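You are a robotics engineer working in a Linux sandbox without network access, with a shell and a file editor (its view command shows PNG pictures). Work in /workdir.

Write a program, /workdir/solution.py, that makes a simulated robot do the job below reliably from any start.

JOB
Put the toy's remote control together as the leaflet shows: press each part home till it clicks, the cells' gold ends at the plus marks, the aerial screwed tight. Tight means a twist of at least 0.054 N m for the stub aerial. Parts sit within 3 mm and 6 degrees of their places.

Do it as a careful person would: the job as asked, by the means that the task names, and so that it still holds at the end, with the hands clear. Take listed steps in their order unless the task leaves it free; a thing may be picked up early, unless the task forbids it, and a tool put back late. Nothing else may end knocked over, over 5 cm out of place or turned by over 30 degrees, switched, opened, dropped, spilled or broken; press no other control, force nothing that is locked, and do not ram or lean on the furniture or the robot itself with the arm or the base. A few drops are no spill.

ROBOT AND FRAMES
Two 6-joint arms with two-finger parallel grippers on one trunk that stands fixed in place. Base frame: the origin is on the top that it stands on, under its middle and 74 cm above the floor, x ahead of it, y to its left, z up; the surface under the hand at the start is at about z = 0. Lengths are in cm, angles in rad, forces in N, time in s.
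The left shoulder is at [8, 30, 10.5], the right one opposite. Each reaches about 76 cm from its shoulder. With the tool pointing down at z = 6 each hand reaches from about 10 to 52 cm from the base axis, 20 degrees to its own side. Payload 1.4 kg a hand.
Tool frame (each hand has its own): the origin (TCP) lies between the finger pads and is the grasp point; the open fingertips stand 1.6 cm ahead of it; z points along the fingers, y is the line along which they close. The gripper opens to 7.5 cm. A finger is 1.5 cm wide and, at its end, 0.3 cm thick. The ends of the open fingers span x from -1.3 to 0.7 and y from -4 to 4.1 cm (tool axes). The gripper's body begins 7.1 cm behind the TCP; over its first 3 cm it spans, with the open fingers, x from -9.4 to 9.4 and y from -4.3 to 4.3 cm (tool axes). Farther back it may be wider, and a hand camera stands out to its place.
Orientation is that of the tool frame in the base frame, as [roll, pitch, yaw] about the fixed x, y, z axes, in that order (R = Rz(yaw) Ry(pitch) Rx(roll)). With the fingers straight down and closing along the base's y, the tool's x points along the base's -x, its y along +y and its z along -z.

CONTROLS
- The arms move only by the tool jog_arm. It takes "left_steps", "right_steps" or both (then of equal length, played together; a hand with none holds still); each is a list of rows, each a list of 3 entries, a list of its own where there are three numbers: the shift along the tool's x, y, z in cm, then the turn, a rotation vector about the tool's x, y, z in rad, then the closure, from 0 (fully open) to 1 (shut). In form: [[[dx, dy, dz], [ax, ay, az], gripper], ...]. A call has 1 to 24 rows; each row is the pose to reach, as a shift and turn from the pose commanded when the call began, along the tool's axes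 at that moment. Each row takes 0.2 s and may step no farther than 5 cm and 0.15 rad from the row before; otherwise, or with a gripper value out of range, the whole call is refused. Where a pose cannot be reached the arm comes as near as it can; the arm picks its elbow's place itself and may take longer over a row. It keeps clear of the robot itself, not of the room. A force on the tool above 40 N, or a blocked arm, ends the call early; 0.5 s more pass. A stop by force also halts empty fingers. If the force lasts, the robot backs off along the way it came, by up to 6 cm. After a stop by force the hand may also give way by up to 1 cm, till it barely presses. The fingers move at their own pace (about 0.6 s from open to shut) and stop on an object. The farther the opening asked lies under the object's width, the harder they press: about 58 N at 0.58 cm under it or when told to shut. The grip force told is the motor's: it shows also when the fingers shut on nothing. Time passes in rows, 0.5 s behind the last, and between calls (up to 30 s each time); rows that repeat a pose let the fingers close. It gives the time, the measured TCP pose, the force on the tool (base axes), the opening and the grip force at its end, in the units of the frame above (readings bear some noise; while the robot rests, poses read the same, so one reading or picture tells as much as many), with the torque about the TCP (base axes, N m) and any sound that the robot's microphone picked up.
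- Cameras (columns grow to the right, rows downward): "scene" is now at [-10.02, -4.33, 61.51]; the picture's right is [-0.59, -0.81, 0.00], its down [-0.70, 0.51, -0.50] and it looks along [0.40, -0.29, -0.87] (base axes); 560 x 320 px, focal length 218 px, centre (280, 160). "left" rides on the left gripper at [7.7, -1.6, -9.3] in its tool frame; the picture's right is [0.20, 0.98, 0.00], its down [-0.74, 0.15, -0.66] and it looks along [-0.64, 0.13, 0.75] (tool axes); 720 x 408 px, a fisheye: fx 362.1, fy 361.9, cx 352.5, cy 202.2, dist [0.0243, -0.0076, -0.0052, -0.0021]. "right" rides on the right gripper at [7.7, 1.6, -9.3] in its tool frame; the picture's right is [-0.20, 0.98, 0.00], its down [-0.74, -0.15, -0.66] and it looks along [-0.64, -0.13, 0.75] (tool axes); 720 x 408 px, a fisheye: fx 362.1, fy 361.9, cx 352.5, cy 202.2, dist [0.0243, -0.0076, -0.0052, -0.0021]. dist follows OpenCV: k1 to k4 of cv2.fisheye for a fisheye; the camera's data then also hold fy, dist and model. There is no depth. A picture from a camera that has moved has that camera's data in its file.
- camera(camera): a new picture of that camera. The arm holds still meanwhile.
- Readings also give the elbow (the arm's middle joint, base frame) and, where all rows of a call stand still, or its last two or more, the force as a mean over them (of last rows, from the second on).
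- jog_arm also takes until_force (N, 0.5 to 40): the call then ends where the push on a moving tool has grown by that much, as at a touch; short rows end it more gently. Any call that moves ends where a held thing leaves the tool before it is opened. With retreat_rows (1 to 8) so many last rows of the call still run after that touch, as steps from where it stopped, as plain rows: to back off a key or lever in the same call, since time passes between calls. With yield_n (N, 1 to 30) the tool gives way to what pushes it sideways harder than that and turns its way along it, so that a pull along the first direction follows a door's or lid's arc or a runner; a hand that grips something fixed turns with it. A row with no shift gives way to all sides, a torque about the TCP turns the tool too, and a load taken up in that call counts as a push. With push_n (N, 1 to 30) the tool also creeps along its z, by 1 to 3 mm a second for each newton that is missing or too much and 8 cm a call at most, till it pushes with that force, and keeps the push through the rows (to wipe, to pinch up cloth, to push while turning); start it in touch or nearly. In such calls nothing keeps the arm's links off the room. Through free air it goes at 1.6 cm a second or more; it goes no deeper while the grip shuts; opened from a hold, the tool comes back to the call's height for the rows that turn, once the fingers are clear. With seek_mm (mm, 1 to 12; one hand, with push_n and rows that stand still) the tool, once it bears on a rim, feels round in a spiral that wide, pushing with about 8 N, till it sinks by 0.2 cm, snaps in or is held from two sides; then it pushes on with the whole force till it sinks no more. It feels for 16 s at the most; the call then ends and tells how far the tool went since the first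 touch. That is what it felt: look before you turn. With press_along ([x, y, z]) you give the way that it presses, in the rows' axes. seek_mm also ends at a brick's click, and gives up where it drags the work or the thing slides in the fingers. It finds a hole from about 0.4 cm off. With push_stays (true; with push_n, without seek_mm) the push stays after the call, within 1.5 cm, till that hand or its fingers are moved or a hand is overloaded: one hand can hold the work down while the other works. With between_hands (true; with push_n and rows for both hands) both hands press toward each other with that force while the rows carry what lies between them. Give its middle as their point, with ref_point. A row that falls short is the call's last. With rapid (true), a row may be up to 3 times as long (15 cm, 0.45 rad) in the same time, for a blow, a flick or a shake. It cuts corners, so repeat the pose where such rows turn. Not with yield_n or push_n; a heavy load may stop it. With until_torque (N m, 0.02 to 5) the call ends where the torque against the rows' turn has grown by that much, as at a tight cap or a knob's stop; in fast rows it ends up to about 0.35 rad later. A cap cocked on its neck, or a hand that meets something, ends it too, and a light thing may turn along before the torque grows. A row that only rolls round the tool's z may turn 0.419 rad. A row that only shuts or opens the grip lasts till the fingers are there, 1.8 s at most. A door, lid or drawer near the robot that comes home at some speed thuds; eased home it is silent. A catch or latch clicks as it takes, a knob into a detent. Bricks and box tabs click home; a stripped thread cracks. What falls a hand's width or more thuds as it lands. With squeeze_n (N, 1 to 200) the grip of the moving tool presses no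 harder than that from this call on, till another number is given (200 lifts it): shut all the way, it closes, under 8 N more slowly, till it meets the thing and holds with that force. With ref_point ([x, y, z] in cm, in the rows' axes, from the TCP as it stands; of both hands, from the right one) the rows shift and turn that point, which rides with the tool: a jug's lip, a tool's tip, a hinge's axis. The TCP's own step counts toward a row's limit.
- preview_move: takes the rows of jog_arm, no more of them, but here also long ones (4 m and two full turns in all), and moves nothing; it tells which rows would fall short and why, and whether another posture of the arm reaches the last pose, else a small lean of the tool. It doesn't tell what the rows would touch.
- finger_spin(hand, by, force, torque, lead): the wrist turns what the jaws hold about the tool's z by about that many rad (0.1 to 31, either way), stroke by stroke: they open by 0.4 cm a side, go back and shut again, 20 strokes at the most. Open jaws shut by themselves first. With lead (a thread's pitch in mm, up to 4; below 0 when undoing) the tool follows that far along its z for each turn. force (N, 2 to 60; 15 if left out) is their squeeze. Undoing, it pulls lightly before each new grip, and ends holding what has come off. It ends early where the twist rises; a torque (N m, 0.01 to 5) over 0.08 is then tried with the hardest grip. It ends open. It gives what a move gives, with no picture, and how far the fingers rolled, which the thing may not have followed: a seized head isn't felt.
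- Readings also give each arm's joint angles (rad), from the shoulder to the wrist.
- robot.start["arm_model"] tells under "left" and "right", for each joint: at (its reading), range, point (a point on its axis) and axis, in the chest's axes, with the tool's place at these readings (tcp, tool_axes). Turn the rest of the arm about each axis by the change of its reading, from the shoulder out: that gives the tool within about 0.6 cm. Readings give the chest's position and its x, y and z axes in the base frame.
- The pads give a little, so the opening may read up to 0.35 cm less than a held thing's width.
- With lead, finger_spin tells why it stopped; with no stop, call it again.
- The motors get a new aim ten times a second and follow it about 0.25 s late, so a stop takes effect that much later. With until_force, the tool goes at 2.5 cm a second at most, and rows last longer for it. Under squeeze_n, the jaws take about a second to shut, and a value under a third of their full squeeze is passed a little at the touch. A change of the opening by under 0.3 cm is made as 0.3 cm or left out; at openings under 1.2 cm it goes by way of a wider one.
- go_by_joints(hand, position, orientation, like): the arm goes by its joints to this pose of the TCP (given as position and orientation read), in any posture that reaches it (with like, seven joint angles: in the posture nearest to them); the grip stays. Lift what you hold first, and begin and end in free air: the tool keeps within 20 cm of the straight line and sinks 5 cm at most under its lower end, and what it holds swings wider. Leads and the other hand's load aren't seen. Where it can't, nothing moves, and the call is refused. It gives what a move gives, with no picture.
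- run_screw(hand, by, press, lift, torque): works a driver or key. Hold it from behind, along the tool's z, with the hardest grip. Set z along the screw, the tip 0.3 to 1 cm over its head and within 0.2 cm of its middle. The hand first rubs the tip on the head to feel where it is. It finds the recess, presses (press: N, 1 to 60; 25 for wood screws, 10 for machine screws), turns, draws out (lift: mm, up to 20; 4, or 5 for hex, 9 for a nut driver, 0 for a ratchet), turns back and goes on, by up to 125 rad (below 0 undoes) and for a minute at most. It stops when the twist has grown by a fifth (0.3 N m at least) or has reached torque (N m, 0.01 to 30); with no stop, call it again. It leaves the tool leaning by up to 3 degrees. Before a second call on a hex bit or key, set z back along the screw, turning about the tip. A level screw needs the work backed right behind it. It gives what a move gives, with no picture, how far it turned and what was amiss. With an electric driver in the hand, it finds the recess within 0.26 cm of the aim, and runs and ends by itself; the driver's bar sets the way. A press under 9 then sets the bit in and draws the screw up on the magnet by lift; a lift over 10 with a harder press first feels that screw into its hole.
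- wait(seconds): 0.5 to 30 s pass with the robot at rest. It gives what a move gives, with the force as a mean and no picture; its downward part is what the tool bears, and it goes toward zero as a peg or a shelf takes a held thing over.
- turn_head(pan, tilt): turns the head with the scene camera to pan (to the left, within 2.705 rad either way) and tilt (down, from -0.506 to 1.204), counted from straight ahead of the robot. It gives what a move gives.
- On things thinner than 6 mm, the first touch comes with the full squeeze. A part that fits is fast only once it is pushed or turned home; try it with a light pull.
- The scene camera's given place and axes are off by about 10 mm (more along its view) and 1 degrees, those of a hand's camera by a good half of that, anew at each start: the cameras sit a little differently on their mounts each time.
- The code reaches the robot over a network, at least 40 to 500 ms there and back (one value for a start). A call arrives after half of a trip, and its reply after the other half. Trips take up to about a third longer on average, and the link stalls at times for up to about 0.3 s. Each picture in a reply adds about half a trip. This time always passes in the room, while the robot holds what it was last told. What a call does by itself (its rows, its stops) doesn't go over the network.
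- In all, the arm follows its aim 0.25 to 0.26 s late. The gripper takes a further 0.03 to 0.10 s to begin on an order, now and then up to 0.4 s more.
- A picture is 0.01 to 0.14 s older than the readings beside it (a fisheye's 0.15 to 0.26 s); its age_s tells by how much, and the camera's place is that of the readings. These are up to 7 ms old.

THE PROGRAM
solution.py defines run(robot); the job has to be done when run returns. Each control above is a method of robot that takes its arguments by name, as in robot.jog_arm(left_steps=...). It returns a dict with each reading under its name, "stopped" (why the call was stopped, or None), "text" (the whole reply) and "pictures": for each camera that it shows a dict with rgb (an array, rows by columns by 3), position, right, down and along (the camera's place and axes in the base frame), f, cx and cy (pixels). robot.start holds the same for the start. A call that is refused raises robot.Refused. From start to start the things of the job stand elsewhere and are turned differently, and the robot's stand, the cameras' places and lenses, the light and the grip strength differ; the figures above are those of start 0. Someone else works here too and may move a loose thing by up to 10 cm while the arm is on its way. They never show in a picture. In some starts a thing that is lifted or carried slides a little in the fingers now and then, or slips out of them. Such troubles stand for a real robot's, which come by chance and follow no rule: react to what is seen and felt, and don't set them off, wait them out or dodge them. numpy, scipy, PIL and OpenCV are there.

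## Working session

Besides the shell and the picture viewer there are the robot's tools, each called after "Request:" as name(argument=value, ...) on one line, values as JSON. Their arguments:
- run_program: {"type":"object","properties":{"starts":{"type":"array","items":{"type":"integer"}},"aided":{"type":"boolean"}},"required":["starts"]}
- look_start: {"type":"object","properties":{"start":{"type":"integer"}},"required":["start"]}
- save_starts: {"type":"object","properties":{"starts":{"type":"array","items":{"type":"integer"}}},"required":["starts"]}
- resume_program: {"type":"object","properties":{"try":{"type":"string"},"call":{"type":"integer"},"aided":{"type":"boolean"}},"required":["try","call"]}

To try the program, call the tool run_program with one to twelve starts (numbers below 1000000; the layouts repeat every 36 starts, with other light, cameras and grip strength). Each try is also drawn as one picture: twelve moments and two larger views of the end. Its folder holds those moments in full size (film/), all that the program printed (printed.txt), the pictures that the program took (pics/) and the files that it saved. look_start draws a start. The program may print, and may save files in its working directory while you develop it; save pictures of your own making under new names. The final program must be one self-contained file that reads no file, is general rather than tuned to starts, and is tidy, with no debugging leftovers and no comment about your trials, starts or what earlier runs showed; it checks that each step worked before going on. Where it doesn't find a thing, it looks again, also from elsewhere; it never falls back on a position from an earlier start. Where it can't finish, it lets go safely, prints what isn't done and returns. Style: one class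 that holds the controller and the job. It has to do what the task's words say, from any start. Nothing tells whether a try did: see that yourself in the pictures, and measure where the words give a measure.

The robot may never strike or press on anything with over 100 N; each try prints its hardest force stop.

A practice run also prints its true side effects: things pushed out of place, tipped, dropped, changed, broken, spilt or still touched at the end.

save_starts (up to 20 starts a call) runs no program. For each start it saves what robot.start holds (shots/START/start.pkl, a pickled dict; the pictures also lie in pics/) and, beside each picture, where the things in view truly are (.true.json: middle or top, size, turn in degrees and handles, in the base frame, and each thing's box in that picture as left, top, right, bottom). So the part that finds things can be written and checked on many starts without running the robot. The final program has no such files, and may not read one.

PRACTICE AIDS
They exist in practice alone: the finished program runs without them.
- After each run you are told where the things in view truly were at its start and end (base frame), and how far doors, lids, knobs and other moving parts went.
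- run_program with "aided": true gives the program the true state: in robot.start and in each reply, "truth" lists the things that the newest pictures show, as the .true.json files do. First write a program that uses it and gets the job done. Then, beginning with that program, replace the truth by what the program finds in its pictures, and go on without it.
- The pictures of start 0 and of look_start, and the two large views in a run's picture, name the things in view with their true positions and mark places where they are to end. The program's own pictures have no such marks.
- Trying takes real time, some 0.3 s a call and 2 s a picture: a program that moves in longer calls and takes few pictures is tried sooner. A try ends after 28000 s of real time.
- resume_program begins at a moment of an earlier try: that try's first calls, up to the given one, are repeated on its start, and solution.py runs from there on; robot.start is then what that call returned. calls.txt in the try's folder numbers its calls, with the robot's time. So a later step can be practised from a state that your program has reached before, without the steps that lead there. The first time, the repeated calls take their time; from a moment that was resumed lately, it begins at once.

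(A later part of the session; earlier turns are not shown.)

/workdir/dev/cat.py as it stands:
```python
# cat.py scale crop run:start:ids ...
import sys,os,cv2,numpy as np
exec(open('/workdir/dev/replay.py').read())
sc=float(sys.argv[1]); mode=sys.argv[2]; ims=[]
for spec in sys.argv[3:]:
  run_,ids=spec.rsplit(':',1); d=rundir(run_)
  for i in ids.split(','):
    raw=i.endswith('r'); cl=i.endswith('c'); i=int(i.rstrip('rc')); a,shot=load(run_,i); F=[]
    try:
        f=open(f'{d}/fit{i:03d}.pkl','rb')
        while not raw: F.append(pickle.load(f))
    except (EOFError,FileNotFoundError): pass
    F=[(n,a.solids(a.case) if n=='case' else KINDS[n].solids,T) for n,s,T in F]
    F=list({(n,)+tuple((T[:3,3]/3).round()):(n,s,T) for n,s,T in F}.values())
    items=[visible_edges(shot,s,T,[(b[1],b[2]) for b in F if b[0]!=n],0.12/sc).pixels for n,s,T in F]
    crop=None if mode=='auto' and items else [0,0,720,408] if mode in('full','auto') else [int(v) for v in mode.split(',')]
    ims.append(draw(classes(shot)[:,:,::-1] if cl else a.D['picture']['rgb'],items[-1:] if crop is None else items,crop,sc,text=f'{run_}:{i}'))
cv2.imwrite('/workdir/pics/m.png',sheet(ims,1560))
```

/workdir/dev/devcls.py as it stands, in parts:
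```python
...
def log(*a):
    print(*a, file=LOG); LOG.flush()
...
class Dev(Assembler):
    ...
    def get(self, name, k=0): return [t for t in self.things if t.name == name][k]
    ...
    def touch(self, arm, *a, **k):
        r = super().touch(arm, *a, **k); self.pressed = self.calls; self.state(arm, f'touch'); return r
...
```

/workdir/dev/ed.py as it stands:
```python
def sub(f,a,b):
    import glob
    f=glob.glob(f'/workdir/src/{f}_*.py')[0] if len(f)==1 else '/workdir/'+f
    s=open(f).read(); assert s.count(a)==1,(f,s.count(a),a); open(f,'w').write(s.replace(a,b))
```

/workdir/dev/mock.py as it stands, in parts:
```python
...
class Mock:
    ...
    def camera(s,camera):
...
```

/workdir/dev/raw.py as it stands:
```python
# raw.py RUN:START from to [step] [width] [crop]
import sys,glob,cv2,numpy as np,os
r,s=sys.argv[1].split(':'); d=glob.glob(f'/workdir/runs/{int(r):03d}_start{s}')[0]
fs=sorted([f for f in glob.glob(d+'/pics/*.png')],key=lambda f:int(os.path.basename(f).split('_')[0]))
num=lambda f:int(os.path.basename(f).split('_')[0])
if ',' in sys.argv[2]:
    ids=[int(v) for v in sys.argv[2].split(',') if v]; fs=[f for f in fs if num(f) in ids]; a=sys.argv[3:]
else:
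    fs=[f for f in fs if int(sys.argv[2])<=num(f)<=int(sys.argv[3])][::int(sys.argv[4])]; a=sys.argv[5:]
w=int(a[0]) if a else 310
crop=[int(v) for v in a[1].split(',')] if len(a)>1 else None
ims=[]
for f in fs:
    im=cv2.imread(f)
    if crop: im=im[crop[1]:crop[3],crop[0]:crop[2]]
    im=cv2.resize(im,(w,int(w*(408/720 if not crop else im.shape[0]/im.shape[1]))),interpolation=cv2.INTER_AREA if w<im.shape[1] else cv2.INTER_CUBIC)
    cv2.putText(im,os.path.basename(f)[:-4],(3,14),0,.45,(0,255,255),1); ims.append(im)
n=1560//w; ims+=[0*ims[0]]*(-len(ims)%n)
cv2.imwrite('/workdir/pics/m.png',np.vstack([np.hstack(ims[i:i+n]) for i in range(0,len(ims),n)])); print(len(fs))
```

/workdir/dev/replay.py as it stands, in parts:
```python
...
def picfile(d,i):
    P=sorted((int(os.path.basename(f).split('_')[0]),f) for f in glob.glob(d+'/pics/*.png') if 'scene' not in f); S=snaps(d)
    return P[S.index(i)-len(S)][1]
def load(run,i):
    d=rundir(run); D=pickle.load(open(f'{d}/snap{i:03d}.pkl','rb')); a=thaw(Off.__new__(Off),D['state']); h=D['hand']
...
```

```bash
cd /workdir && python - <<'EOF'
exec(open('dev/ed.py').read())
sub('dev/replay.py', """    return P[S.index(i)-len(S)][1]
""", """    C=[int(l.split()[0]) for l in open(d+'/calls.txt') if l.split()[-1]=='camera']
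    if set(S)<=set(C): return sorted((int(os.path.basename(f).split('_')[0]),f) for f in glob.glob(d+'/pics/*.png'))[C.index(i)-len(C)][1]
    return P[S.index(i)-len(S)][1]
""")
EOF
python dev/cat.py 1.3 160,0,560,280 62:191:1097r,1100r,1104r,1108r,1114r,1129r
```

```text
(no output)
```

View /workdir/pics/m.png

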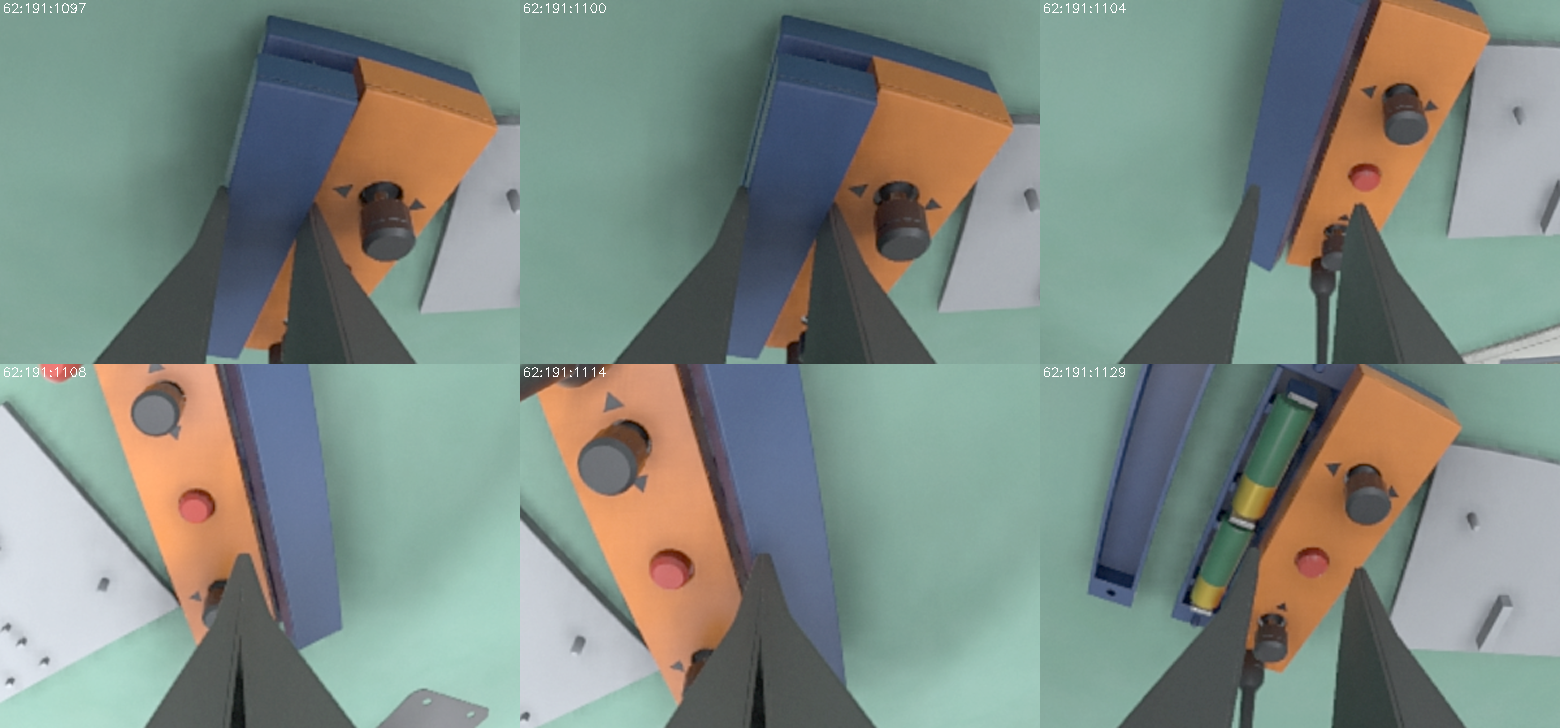

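```bash
cd /workdir && ls runs/061_start184/pics/*.png | sed 's/.*\///;s/_.*//' | sort -n | awk '$1>880' | tr '\n' ' '; python dev/raw.py 61:184 960 1240 1 195 160,0,560,280
```

```text
885 888 890 900 902 904 906 909 913 916 920 922 930 934 939 950 953 955 958 962 965 969 977 980 984 997 999 1002 1005 1007 1009 1012 1014 1017 1019 1021 1023 1025 1027 1029 1031 1034 1037 1041 1046 1053 1063 1066 1068 1077 1080 1082 1084 1087 1090 1093 1096 1100 1103 1107 1122 1126 1128 1139 1142 1151 1154 1164 1168 1178 1182 1185 1196 1198 1209 1211 1225 1229 1231 1233 1235 1237 1246 1248 1251 1253 1263 1266 1268 1270 1273 1276 1279 1282 1285 1289 1294 1297 1299 1301 1315 1319 1321 1332 1336 1345 1348 1359 1363 1373 1377 1379 1390 1392 1402 1404 1416 1419 1430 1432 1435 1438 1446 1448 1451 1453 1457 1460 1467 1469 1472 1474 1482 1484 1487 1490 63
```

View /workdir/pics/m.png

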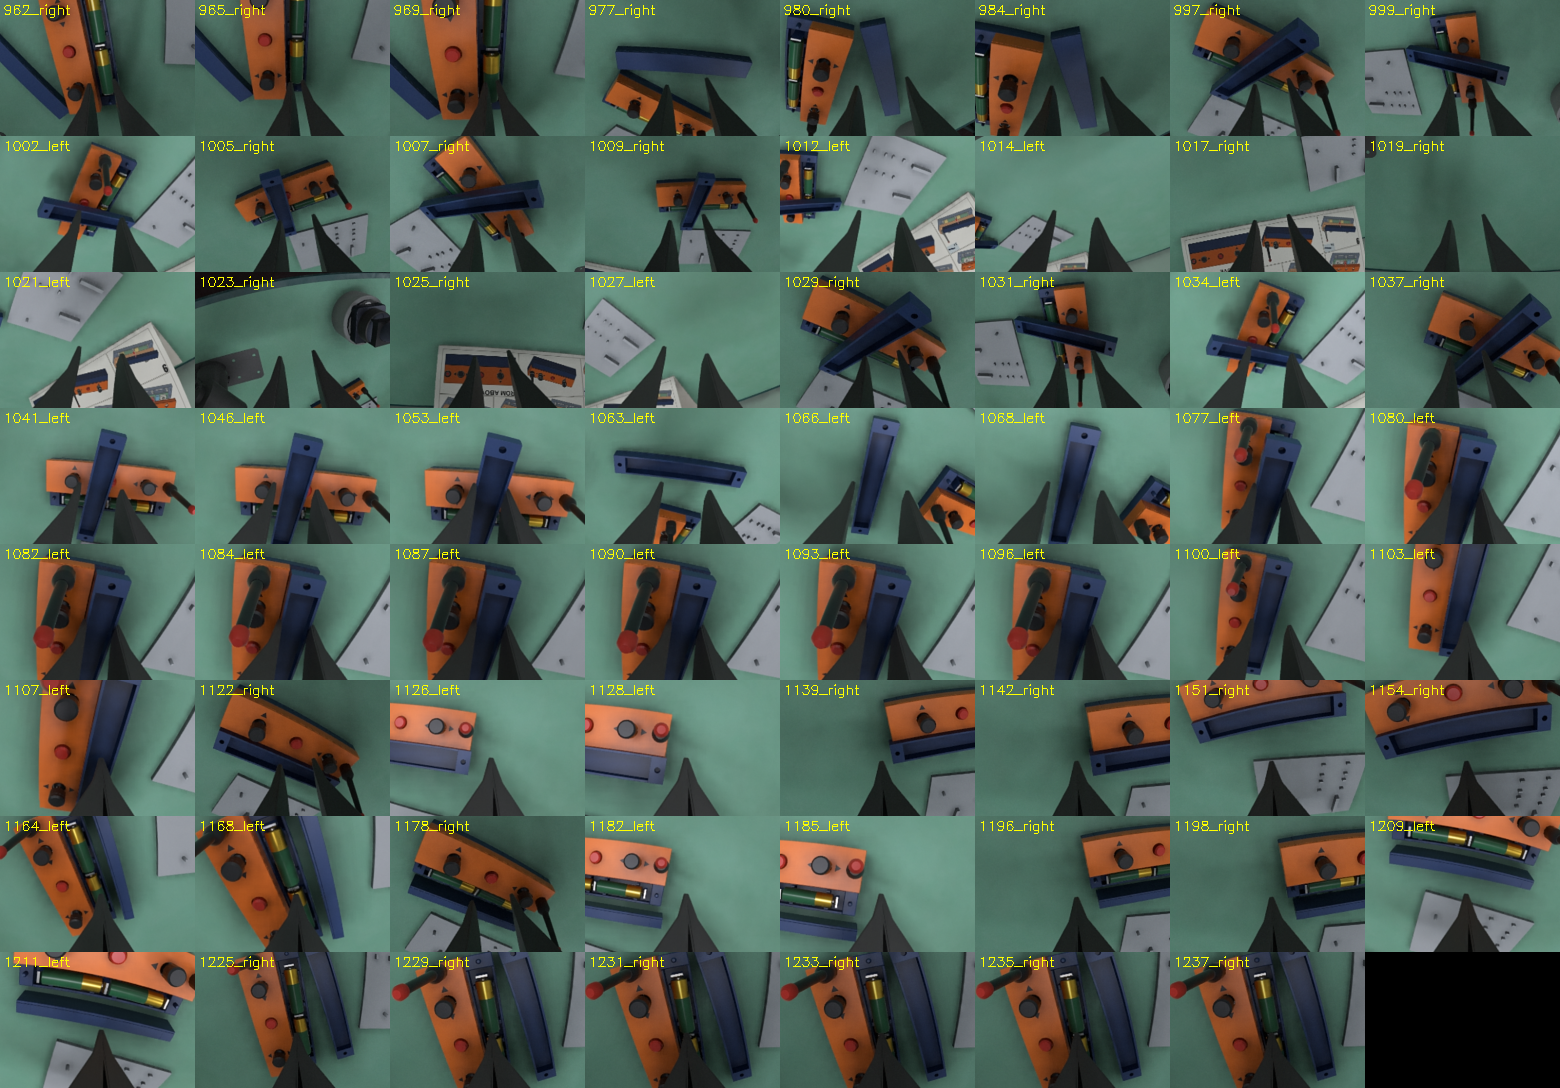

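```bash
cd /workdir && python dev/raw.py 61:191 1060 1260 1 195 160,0,560,280
```

```text
42
```

View /workdir/pics/m.png

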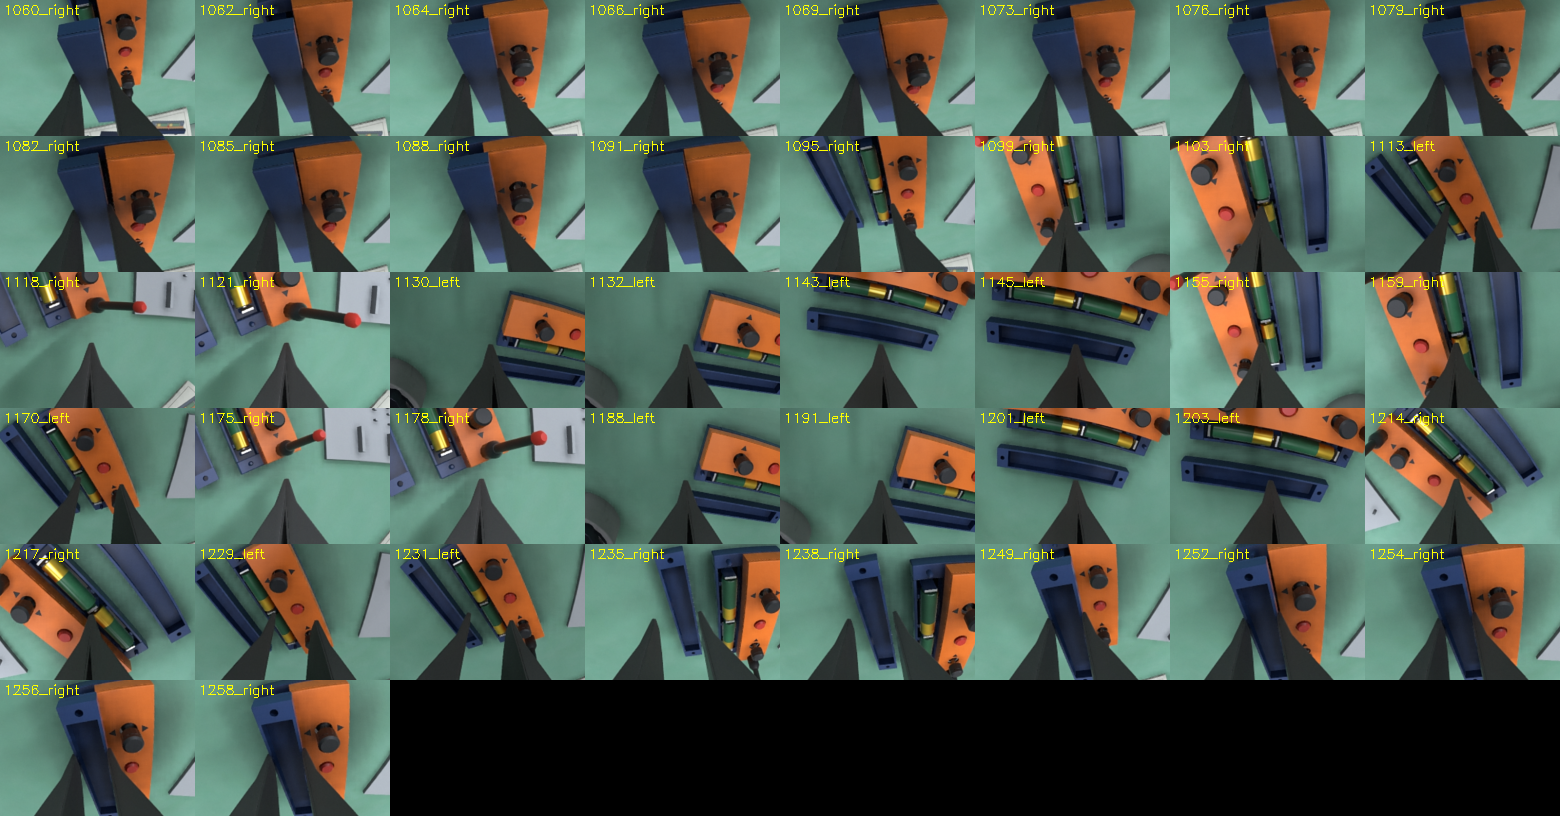

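```bash
cd /workdir && cat > dev/bc.py <<'EOF'
import glob,re,sys
rows=[]
for f in sorted(sum([glob.glob(f'/workdir/runs/{int(r):03d}_start*/log.txt') for r in sys.argv[1:]],[])):
    s=open(f).read()
    if 'STEP 16' not in s: continue
    L=s[s.index('STEP 16'):].split('\n'); taps=[]; touch=None; snap=False; hand=''
    for l in L:
        w=l.split()
        if not w: continue
        if w[0]=='plan' and touch is None: hand=w[4][1]
        if w[0]=='TAP' and touch is None: taps.append([float(v) for v in w[2:8]])
        if w[0]=='tips' and touch is None: touch=0
        if w[0]=='touch' and touch==0: touch=[float(v) for v in w[2:5]]
        if 'snap' in l and touch: snap=True
        if w[0] in('TROUBLE','DONE') and touch: break
    if taps and touch:
        t=taps[-1]; yaw=(t[5]+90)%180-90
        rows.append((touch[2],f"{f.split('/')[3]} {hand} n{len(taps)} x{t[0]:5.2f} y{t[1]+1.9:5.2f} z{t[2]:.2f} pitch{t[4]:4.1f} yaw{yaw:5.2f} | {touch[2]:.2f} {'ok' if snap else 'FAIL'}"))
for r in sorted(rows): print(r[1])
EOF
python dev/bc.py 45 47 48 49 60 62
```

```text
060_start179 l n5 x-0.00 y-0.08 z1.86 pitch-0.1 yaw 0.07 | 2.35 ok
048_start146 r n1 x 0.05 y-0.02 z1.75 pitch 0.1 yaw-0.08 | 2.36 ok
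048_start148 r n2 x 0.02 y-0.06 z1.70 pitch 0.1 yaw 0.19 | 2.41 ok
060_start175 r n2 x-0.03 y-0.01 z1.84 pitch 0.1 yaw 0.04 | 2.42 ok
047_start139 r n3 x 0.02 y-0.06 z1.64 pitch-0.1 yaw-0.03 | 2.46 ok
048_start154 r n1 x-0.03 y-0.01 z1.81 pitch-0.3 yaw-0.14 | 2.49 ok
049_start156 r n4 x-0.06 y-0.04 z1.96 pitch-0.2 yaw-0.10 | 2.50 ok
060_start172 r n1 x 0.02 y-0.08 z1.67 pitch-0.1 yaw 0.06 | 2.50 ok
062_start184 r n7 x-0.06 y-0.04 z1.83 pitch 0.1 yaw-0.14 | 2.50 ok
047_start138 r n2 x-0.08 y-0.05 z1.76 pitch 0.2 yaw 0.20 | 2.52 ok
048_start152 r n1 x 0.03 y-0.05 z1.75 pitch-0.6 yaw-0.14 | 2.52 ok
049_start158 r n2 x-0.03 y-0.03 z1.71 pitch-0.5 yaw 0.12 | 2.52 ok
047_start132 r n2 x 0.05 y-0.07 z1.96 pitch 0.4 yaw-0.03 | 2.53 ok
047_start136 r n1 x 0.02 y-0.05 z1.76 pitch 0.1 yaw 0.01 | 2.53 ok
048_start150 l n16 x-0.02 y-0.03 z1.83 pitch 0.3 yaw-0.19 | 2.53 ok
049_start160 r n2 x 0.05 y-0.07 z1.73 pitch 0.0 yaw 0.18 | 2.53 ok
060_start168 r n2 x 0.02 y-0.06 z1.80 pitch 0.2 yaw-0.03 | 2.53 ok
060_start169 r n8 x-0.11 y-0.06 z1.72 pitch 0.5 yaw-0.28 | 2.53 ok
060_start176 r n1 x-0.00 y-0.08 z1.84 pitch 0.1 yaw-0.02 | 2.53 ok
048_start145 l n3 x 0.04 y-0.03 z1.74 pitch-0.3 yaw-0.11 | 2.54 ok
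060_start177 r n1 x-0.06 y 0.01 z1.76 pitch-0.3 yaw-0.02 | 2.54 ok
048_start153 r n7 x-0.06 y-0.02 z1.46 pitch 1.3 yaw 0.03 | 2.55 ok
049_start163 r n2 x 0.01 y-0.06 z2.05 pitch-0.5 yaw-0.23 | 2.55 ok
060_start171 r n5 x-0.06 y-0.03 z1.89 pitch-0.3 yaw 0.08 | 2.56 ok
047_start133 r n2 x 0.00 y 0.00 z2.00 pitch-0.0 yaw 0.27 | 2.57 ok
048_start151 r n12 x-0.05 y-0.07 z1.81 pitch 0.1 yaw 0.19 | 2.57 ok
048_start147 r n1 x-0.07 y-0.01 z1.89 pitch 0.6 yaw 0.11 | 2.58 ok
062_start187 r n4 x 0.01 y-0.11 z1.73 pitch 0.3 yaw-0.08 | 2.59 ok
048_start155 r n1 x 0.02 y-0.07 z2.02 pitch 0.1 yaw-0.09 | 2.60 ok
047_start135 r n4 x-0.05 y-0.02 z1.79 pitch-0.1 yaw 0.13 | 2.61 ok
048_start144 r n1 x 0.01 y-0.03 z1.58 pitch-0.1 yaw 0.09 | 2.62 ok
048_start149 l n4 x 0.12 y-0.05 z1.89 pitch-0.1 yaw-0.06 | 2.63 ok
060_start173 r n1 x 0.07 y-0.02 z1.86 pitch-0.2 yaw-0.01 | 2.63 ok
047_start140 r n5 x-0.08 y-0.06 z1.78 pitch 0.3 yaw 0.22 | 2.64 ok
062_start183 r n2 x 0.02 y-0.07 z1.83 pitch-0.0 yaw 0.32 | 2.67 ok
060_start174 l n2 x-0.02 y-0.03 z1.76 pitch 1.2 yaw-0.21 | 2.69 ok
047_start143 r n11 x-0.07 y-0.03 z1.74 pitch 0.3 yaw-0.09 | 2.72 FAIL
049_start159 r n3 x-0.00 y-0.05 z1.76 pitch 0.3 yaw-0.20 | 2.78 FAIL
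049_start167 r n3 x-0.08 y-0.04 z1.69 pitch-0.2 yaw-0.11 | 2.99 FAIL
049_start161 l n2 x 0.06 y-0.08 z1.76 pitch 0.4 yaw-0.10 | 3.02 FAIL
049_start162 r n3 x 0.03 y-0.04 z1.69 pitch 0.8 yaw 0.47 | 3.03 FAIL
062_start191 l n8 x 0.11 y-0.05 z1.97 pitch-0.4 yaw-0.05 | 3.04 FAIL
049_start157 r n3 x 0.05 y-0.06 z2.07 pitch 0.9 yaw 0.11 | 3.05 FAIL
```

```bash
cd /workdir && cat > dev/p2c.py <<'EOF'
import sys,glob,os
r,s=sys.argv[1].split(':'); d=f'/workdir/runs/{int(r):03d}_start{s}'
C=[int(l.split()[0]) for l in open(d+'/calls.txt') if l.split()[-1]=='camera']
P=sorted(int(os.path.basename(f).split('_')[0]) for f in glob.glob(d+'/pics/*.png'))
print({p:C[P.index(int(p))-len(P)] for p in sys.argv[2:]})
EOF
python dev/p2c.py 61:183 437 447 478 484 546 552; sed -n 410,428p runs/061_start183/calls.txt | tr '\n' ';'; echo; sed -n 508,528p runs/061_start183/calls.txt | tr '\n' ';'
cat > solution.py <<'EOF'
def run(robot):
    for cam in ('right', 'left'):
        r = robot.camera(camera=cam)
        for t in r.get('truth', []):
            if any(k in t['name'] for k in ('case', 'knob', 'face', 'switch', 'button')): print(cam, t['name'], t['centre'], t['foot_top_z'], t['yaw'], t['tilt'])
EOF
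```

```text
{'437': 392, '447': 401, '478': 431, '484': 437, '546': 496, '552': 502}
410 699.3 s jog_arm;411 701.3 s jog_arm;412 703.3 s jog_arm;413 704.3 s jog_arm;414 705.3 s jog_arm;415 706.3 s jog_arm;416 707.3 s jog_arm;417 708.5 s jog_arm;418 709.7 s jog_arm;419 711.3 s jog_arm;420 713.7 s jog_arm;421 714.0 s camera;422 715.7 s jog_arm;423 716.7 s jog_arm;424 717.0 s camera;425 720.5 s jog_arm;426 720.8 s camera;427 724.4 s jog_arm;428 724.6 s camera;
508 867.7 s camera;509 869.8 s jog_arm;510 870.8 s jog_arm;511 871.1 s camera;512 872.7 s jog_arm;513 874.6 s jog_arm;514 876.6 s jog_arm;515 877.7 s jog_arm;516 878.7 s jog_arm;517 879.6 s jog_arm;518 880.6 s jog_arm;519 881.8 s jog_arm;520 883.0 s jog_arm;521 884.6 s jog_arm;522 889.8 s jog_arm;523 890.0 s camera;524 892.0 s jog_arm;525 893.0 s jog_arm;526 894.0 s jog_arm;527 894.2 s camera;528 897.8 s jog_arm;
```

Request:
resume_program(try="061_start183", call=502, aided=true)

```text
start 183: the program ran to its end; ended at 857 s after 2 calls; force stops 0; side effects: none; picture: runs/063_start183/film.png
truly, at the start (base frame, cm): remote control case middle [28.4, -9.0, 1.7], turned 103.0 degrees; horn button middle [35.4, -23.2, 0.9], turned 109.0 degrees; battery cell middle [33.7, 15.8, 0.7], turned 147.0 degrees; battery cell middle [45.8, 15.3, 0.7], turned 71.0 degrees; circuit board middle [23.7, 23.2, 2.0], turned -69.0 degrees; lever switch middle [29.7, -21.1, 1.0], turned -51.0 degrees; lever switch middle [21.8, 2.4, 1.0], turned -39.0 degrees; radio module middle [36.7, -27.6, 0.5], turned -155.0 degrees; face cover middle [25.3, -36.3, 0.7], turned 93.0 degrees; lever knob middle [20.9, -14.3, 0.6], turned -11.0 degrees; stub aerial middle [20.3, 14.6, 4.2], turned -69.0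 degrees; battery cover middle [39.6, -8.9, 0.6], turned 66.0 degrees; parts rest middle [21.1, 21.1, 0.8], turned -69.0 degrees; remote control leaflet middle [61.0, -0.7, 13.3], turned -89.0 degrees; core pin holder middle [31.0, 71.5, 1.0], turned -90.0 degrees
truly, at the end (base frame, cm): remote control case middle [22.1, -5.9, 1.7], turned 30.0 degrees; horn button middle [21.5, -4.9, 2.2], turned 37.0 degrees; battery cell middle [33.7, 15.8, 0.7], turned 147.0 degrees; battery cell middle [45.8, 15.3, 0.7], turned 71.0 degrees; lever switch middle [18.0, -7.0, 2.7], turned 29.0 degrees; lever switch middle [25.1, -2.9, 2.7], turned 119.0 degrees; face cover middle [21.5, -4.9, 1.9], turned 30.0 degrees; lever knob middle [25.1, -2.9, 3.9], turned 37.0 degrees; lever knob middle [18.0, -7.0, 3.9], turned -68.0 degrees; stub aerial middle [20.3, 14.6, 4.2], turned -69.0 degrees; battery cover middle [39.6, -8.9, 0.6], turned 66.0 degrees; parts rest middle [21.1, 21.1, 0.8], turned -69.0 degrees; remote control leaflet middle [61.0, -0.7, 13.3], turned -89.0 degrees; core pin holder middle [31.0, 71.5, 1.0], turned -90.0 degrees
right remote control case [22.1, -5.9, 1.7] [0.0, 3.4] 30.0 0
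right horn button [21.5, -4.9, 2.2] [1.4, 3.1] 37.0 0
right lever switch [18.0, -7.0, 2.7] [1.4, 4.1] 29.0 0
right lever switch [25.1, -2.9, 2.7] [1.4, 4.1] 119.0 0
right face cover [21.5, -4.9, 1.9] [1.2, 2.7] 30.0 0
right lever knob [25.1, -2.9, 3.9] [3.3, 4.5] 37.0 0
right lever knob [18.0, -7.0, 3.9] [3.3, 4.5] -68.0 0
left remote control case [22.1, -5.9, 1.7] [0.0, 3.4] 30.0 0
left horn button [21.5, -4.9, 2.2] [1.4, 3.1] 37.0 0
left lever switch [18.0, -7.0, 2.7] [1.4, 4.1] 29.0 0
left lever switch [25.1, -2.9, 2.7] [1.4, 4.1] 119.0 0
left face cover [21.5, -4.9, 1.9] [1.2, 2.7] 30.0 0
left lever knob [25.1, -2.9, 3.9] [3.3, 4.5] 37.0 0
left lever knob [18.0, -7.0, 3.9] [3.3, 4.5] -68.0 0
```

```bash
cd /workdir; python dev/raw.py 61:183 880 1110 1 222 160,0,560,280
```

```text
46
```

View /workdir/pics/m.png

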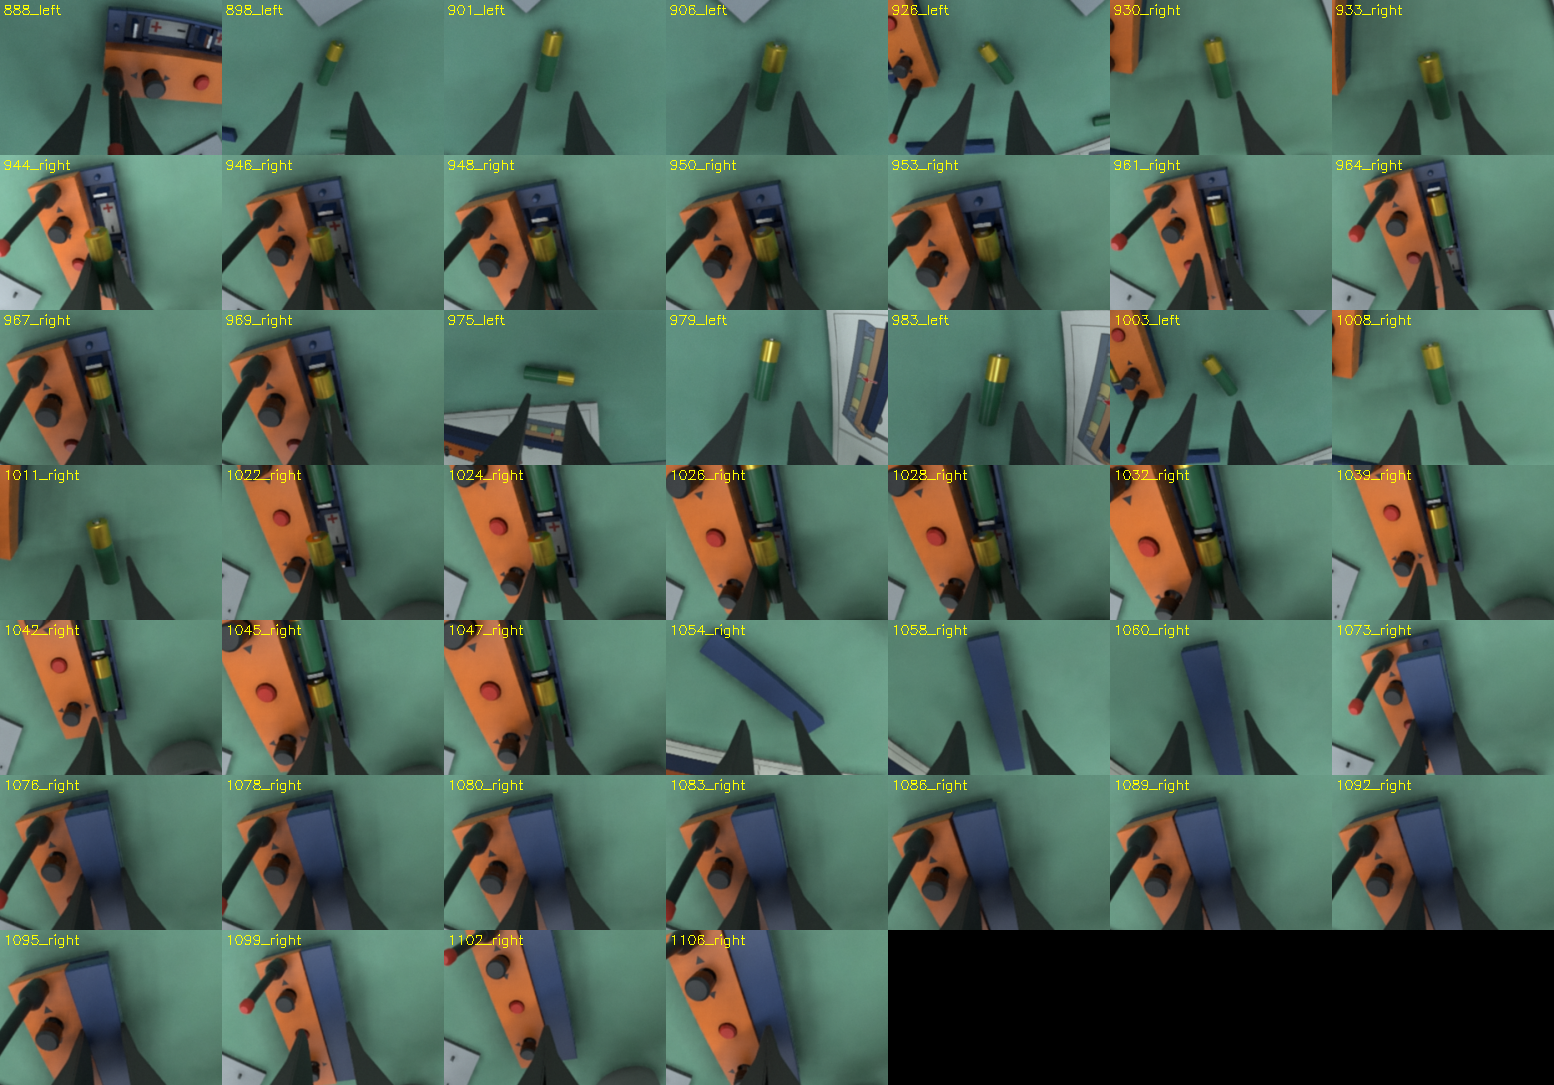

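```bash
cd /workdir && python dev/p2c.py 61:183 888 898 953 961 975 1032 1039 1047 1054 1099 1106; cat > solution.py <<'EOF'
def run(robot):
    seen = set()
    for cam in ('right', 'left', 'scene'):
        r = robot.camera(camera=cam)
        for t in r.get('truth', []):
            if any(k in t['name'] for k in ('case', 'knob', 'face', 'switch')): seen.add(str((t['name'], t['centre'], t['foot_top_z'], t['yaw'], t['tilt'])))
    print('\n'.join(sorted(seen)))
EOF
```

```text
{'888': 829, '898': 839, '953': 893, '961': 900, '975': 914, '1032': 970, '1039': 977, '1047': 985, '1054': 992, '1099': 1036, '1106': 1043}
```

Request:
resume_program(try="061_start183", call=992, aided=true)

```text
start 183: the program ran to its end; ended at 1645 s after 3 calls; force stops 0; side effects: none; picture: runs/064_start183/film.png
truly, at the start (base frame, cm): remote control case middle [28.4, -9.0, 1.7], turned 103.0 degrees; horn button middle [35.4, -23.2, 0.9], turned 109.0 degrees; battery cell middle [33.7, 15.8, 0.7], turned 147.0 degrees; battery cell middle [45.8, 15.3, 0.7], turned 71.0 degrees; circuit board middle [23.7, 23.2, 2.0], turned -69.0 degrees; lever switch middle [29.7, -21.1, 1.0], turned -51.0 degrees; lever switch middle [21.8, 2.4, 1.0], turned -39.0 degrees; radio module middle [36.7, -27.6, 0.5], turned -155.0 degrees; face cover middle [25.3, -36.3, 0.7], turned 93.0 degrees; lever knob middle [20.9, -14.3, 0.6], turned -11.0 degrees; stub aerial middle [20.3, 14.6, 4.2], turned -69.0 degrees; battery cover middle [39.6, -8.9, 0.6], turned 66.0 degrees; parts rest middle [21.1, 21.1, 0.8], turned -69.0 degrees; remote control leaflet middle [61.0, -0.7, 13.3], turned -89.0 degrees; core pin holder middle [31.0, 71.5, 1.0], turned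 -90.0 degrees
truly, at the end (base frame, cm): remote control case middle [20.4, 0.6, 1.7], turned -26.0 degrees; horn button middle [20.9, 1.6, 2.2], turned -16.0 degrees; battery cell middle [22.0, -2.4, 1.4], turned -26.0 degrees; battery cell middle [17.0, 0.1, 1.3], turned -26.0 degrees; lever switch middle [24.6, -0.2, 2.7], turned 63.0 degrees; face cover middle [20.9, 1.7, 2.0], turned -26.0 degrees; lever knob middle [24.6, -0.2, 3.9], turned -19.0 degrees; lever knob middle [17.2, 3.4, 4.1], turned -124.0 degrees; stub aerial middle [27.0, -1.3, 6.3], turned 16.0 degrees; battery cover middle [39.6, -8.9, 0.6], turned 66.0 degrees; parts rest middle [21.1, 21.1, 0.8], turned -69.0 degrees; remote control leaflet middle [61.0, -0.7, 13.3], turned -89.0 degrees
('face cover', [20.9, 1.7, 2.0], [1.2, 2.9], -26.0, 1)
('lever knob', [17.2, 3.4, 4.1], [3.5, 4.7], -124.0, 1)
('lever knob', [24.6, -0.2, 3.9], [3.3, 4.5], -19.0, 1)
('lever switch', [24.6, -0.2, 2.7], [1.4, 4.1], 63.0, 0)
('remote control case', [20.4, 0.6, 1.7], [0.0, 3.4], -26.0, 0)
```

Request:
resume_program(try="061_start183", call=839, aided=true)

```text
start 183: the program ran to its end; ended at 1396 s after 3 calls; force stops 0; side effects: none; picture: runs/065_start183/film.png
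truly, at the start (base frame, cm): remote control case middle [28.4, -9.0, 1.7], turned 103.0 degrees; horn button middle [35.4, -23.2, 0.9], turned 109.0 degrees; battery cell middle [33.7, 15.8, 0.7], turned 147.0 degrees; battery cell middle [45.8, 15.3, 0.7], turned 71.0 degrees; circuit board middle [23.7, 23.2, 2.0], turned -69.0 degrees; lever switch middle [29.7, -21.1, 1.0], turned -51.0 degrees; lever switch middle [21.8, 2.4, 1.0], turned -39.0 degrees; radio module middle [36.7, -27.6, 0.5], turned -155.0 degrees; face cover middle [25.3, -36.3, 0.7], turned 93.0 degrees; lever knob middle [20.9, -14.3, 0.6], turned -11.0 degrees; stub aerial middle [20.3, 14.6, 4.2], turned -69.0 degrees; battery cover middle [39.6, -8.9, 0.6], turned 66.0 degrees; parts rest middle [21.1, 21.1, 0.8], turned -69.0 degrees; remote control leaflet middle [61.0, -0.7, 13.3], turned -89.0 degrees; core pin holder middle [31.0, 71.5, 1.0], turned -90.0 degrees
truly, at the end (base frame, cm): remote control case middle [20.0, 0.6, 1.7], turned -25.0 degrees; horn button middle [20.6, 1.6, 2.2], turned -18.0 degrees; battery cell middle [33.7, 15.8, 0.7], turned 147.0 degrees; battery cell middle [45.8, 15.3, 0.7], turned 71.0 degrees; lever switch middle [16.8, 3.4, 2.7], turned -26.0 degrees; lever switch middle [24.2, -0.1, 2.7], turned 64.0 degrees; face cover middle [20.6, 1.7, 1.9], turned -25.0 degrees; lever knob middle [24.3, -0.1, 3.9], turned -18.0 degrees; lever knob middle [16.8, 3.4, 3.9], turned -123.0 degrees; stub aerial middle [26.7, -1.3, 6.3], turned 17.0 degrees; battery cover middle [39.6, -8.9, 0.6], turned 66.0 degrees; parts rest middle [21.1, 21.1, 0.8], turned -69.0 degrees; remote control leaflet middle [61.0, -0.7, 13.3], turned -89.0 degrees
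('face cover', [20.6, 1.7, 1.9], [1.2, 2.7], -25.0, 0)
('lever knob', [16.8, 3.4, 3.9], [3.3, 4.5], -123.0, 0)
('lever knob', [24.3, -0.1, 3.9], [3.3, 4.5], -18.0, 0)
('lever switch', [16.8, 3.4, 2.7], [1.4, 4.1], -26.0, 0)
('lever switch', [24.2, -0.1, 2.7], [1.4, 4.1], 64.0, 0)
('remote control case', [20.0, 0.6, 1.7], [0.0, 3.4], -25.0, 0)
```

```bash
cd /workdir && cat final.sh mk.sh && ./final.sh && wc -l solution.py src/*.py && ls dev runs | head -120
```

```text
#!/bin/sh
# builds the clean solution.py from src
cd /workdir
cat src/[a-y]_*.py | grep -v '^ *self\.trace(' | python -c "
import sys,re
s=sys.stdin.read()
s=s.replace('except RuntimeError as trouble:\n                self.free_hands()','except RuntimeError:\n                self.free_hands()')
s=re.sub(r'\n{4,}','\n\n\n',s)
assert 'trace' not in s
open('solution.py','w').write(s)"
python -c "import ast;ast.parse(open('solution.py').read())"
awk 'length>120' solution.py | wc -l; wc -l solution.py
#!/bin/sh
cd /workdir; cat src/[a-y]_*.py dev/devcls.py "$1" > solution.py; shift
[ -n "$1" ] && python -c "import base64,zlib,sys;print('\nSTATE =',[base64.b64encode(zlib.compress(open(f,'rb').read())) for f in sys.argv[1:]])" "$@" >> solution.py
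python -c "import ast;ast.parse(open('solution.py').read())"
0
2405 solution.py
  2405 solution.py
   229 src/a_geom.py
   227 src/b_parts.py
   237 src/c_vision.py
   207 src/d_arm.py
   251 src/e_motion.py
   314 src/f_look.py
   141 src/g_plan.py
   407 src/h_handle.py
   162 src/i_find.py
   243 src/j_job.py
  4823 total
dev:
an1.py
base.py
bc.py
case.pkl
case_cams.npy
cat.py
col0.pkl
col0.py
d1a.pkl
d1b.pkl
data1.py
devcls.py
ed.py
edges.py
exs.py
f_prev.py
fing.pkl
fing0.py
fing1.py
fingV.pkl
fit0.py
fit_battery-cell.pkl
fit_battery-cover.pkl
fit_circuit-board.pkl
fit_face-cover.pkl
fit_horn-button.pkl
fit_lever-knob.pkl
fit_lever-switch.pkl
fit_parts-rest.pkl
fit_radio-module.pkl
fit_remote-control-case.pkl
fit_stub-aerial.pkl
fkdata.pkl
fkerr.py
kin.py
lay.py
leaf.py
lg.sh
lib.py
lint.py
m_all.py
m_case.py
m_case2.py
m_ref.py
mock.py
mont.py
none.py
old
ov.sh
p2c.py
par_battery-cell.pkl
par_battery-cover.pkl
par_circuit-board.pkl
par_face-cover.pkl
par_horn-button.pkl
par_lever-knob.pkl
par_lever-switch.pkl
par_parts-rest.pkl
par_radio-module.pkl
par_stub-aerial.pkl
pick.py
plot.py
r_aer.py
r_cell.py
raw.py
refit.py
replay.py
show.py
smoke.sh
st.py
sweep.py
sweep_21.pkl
sweep_3.pkl
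t_bias.py
t_bias2.py
t_bias3.py
t_bias4.py
t_bias5.py
t_cal.py
t_cov.py
t_fing.py
t_h2.py
t_ik.py
t_loc.py
t_miss.py
t_reach.py
top.py
x_prev.py
x_prev2.py
x_prev3.py
x_rub.py
x_seek.py
x_survey.py

runs:
002_start1
004_start0
005_start0
006_start0
007_start23
008_start21
008_start25
008_start3
008_start32
008_start35
008_start6
009_start21
009_start3
010_start21
010_start3
010_start6
011_start21
011_start25
012_start21
012_start25
013_start25
014_start21
014_start25
015_start21
```

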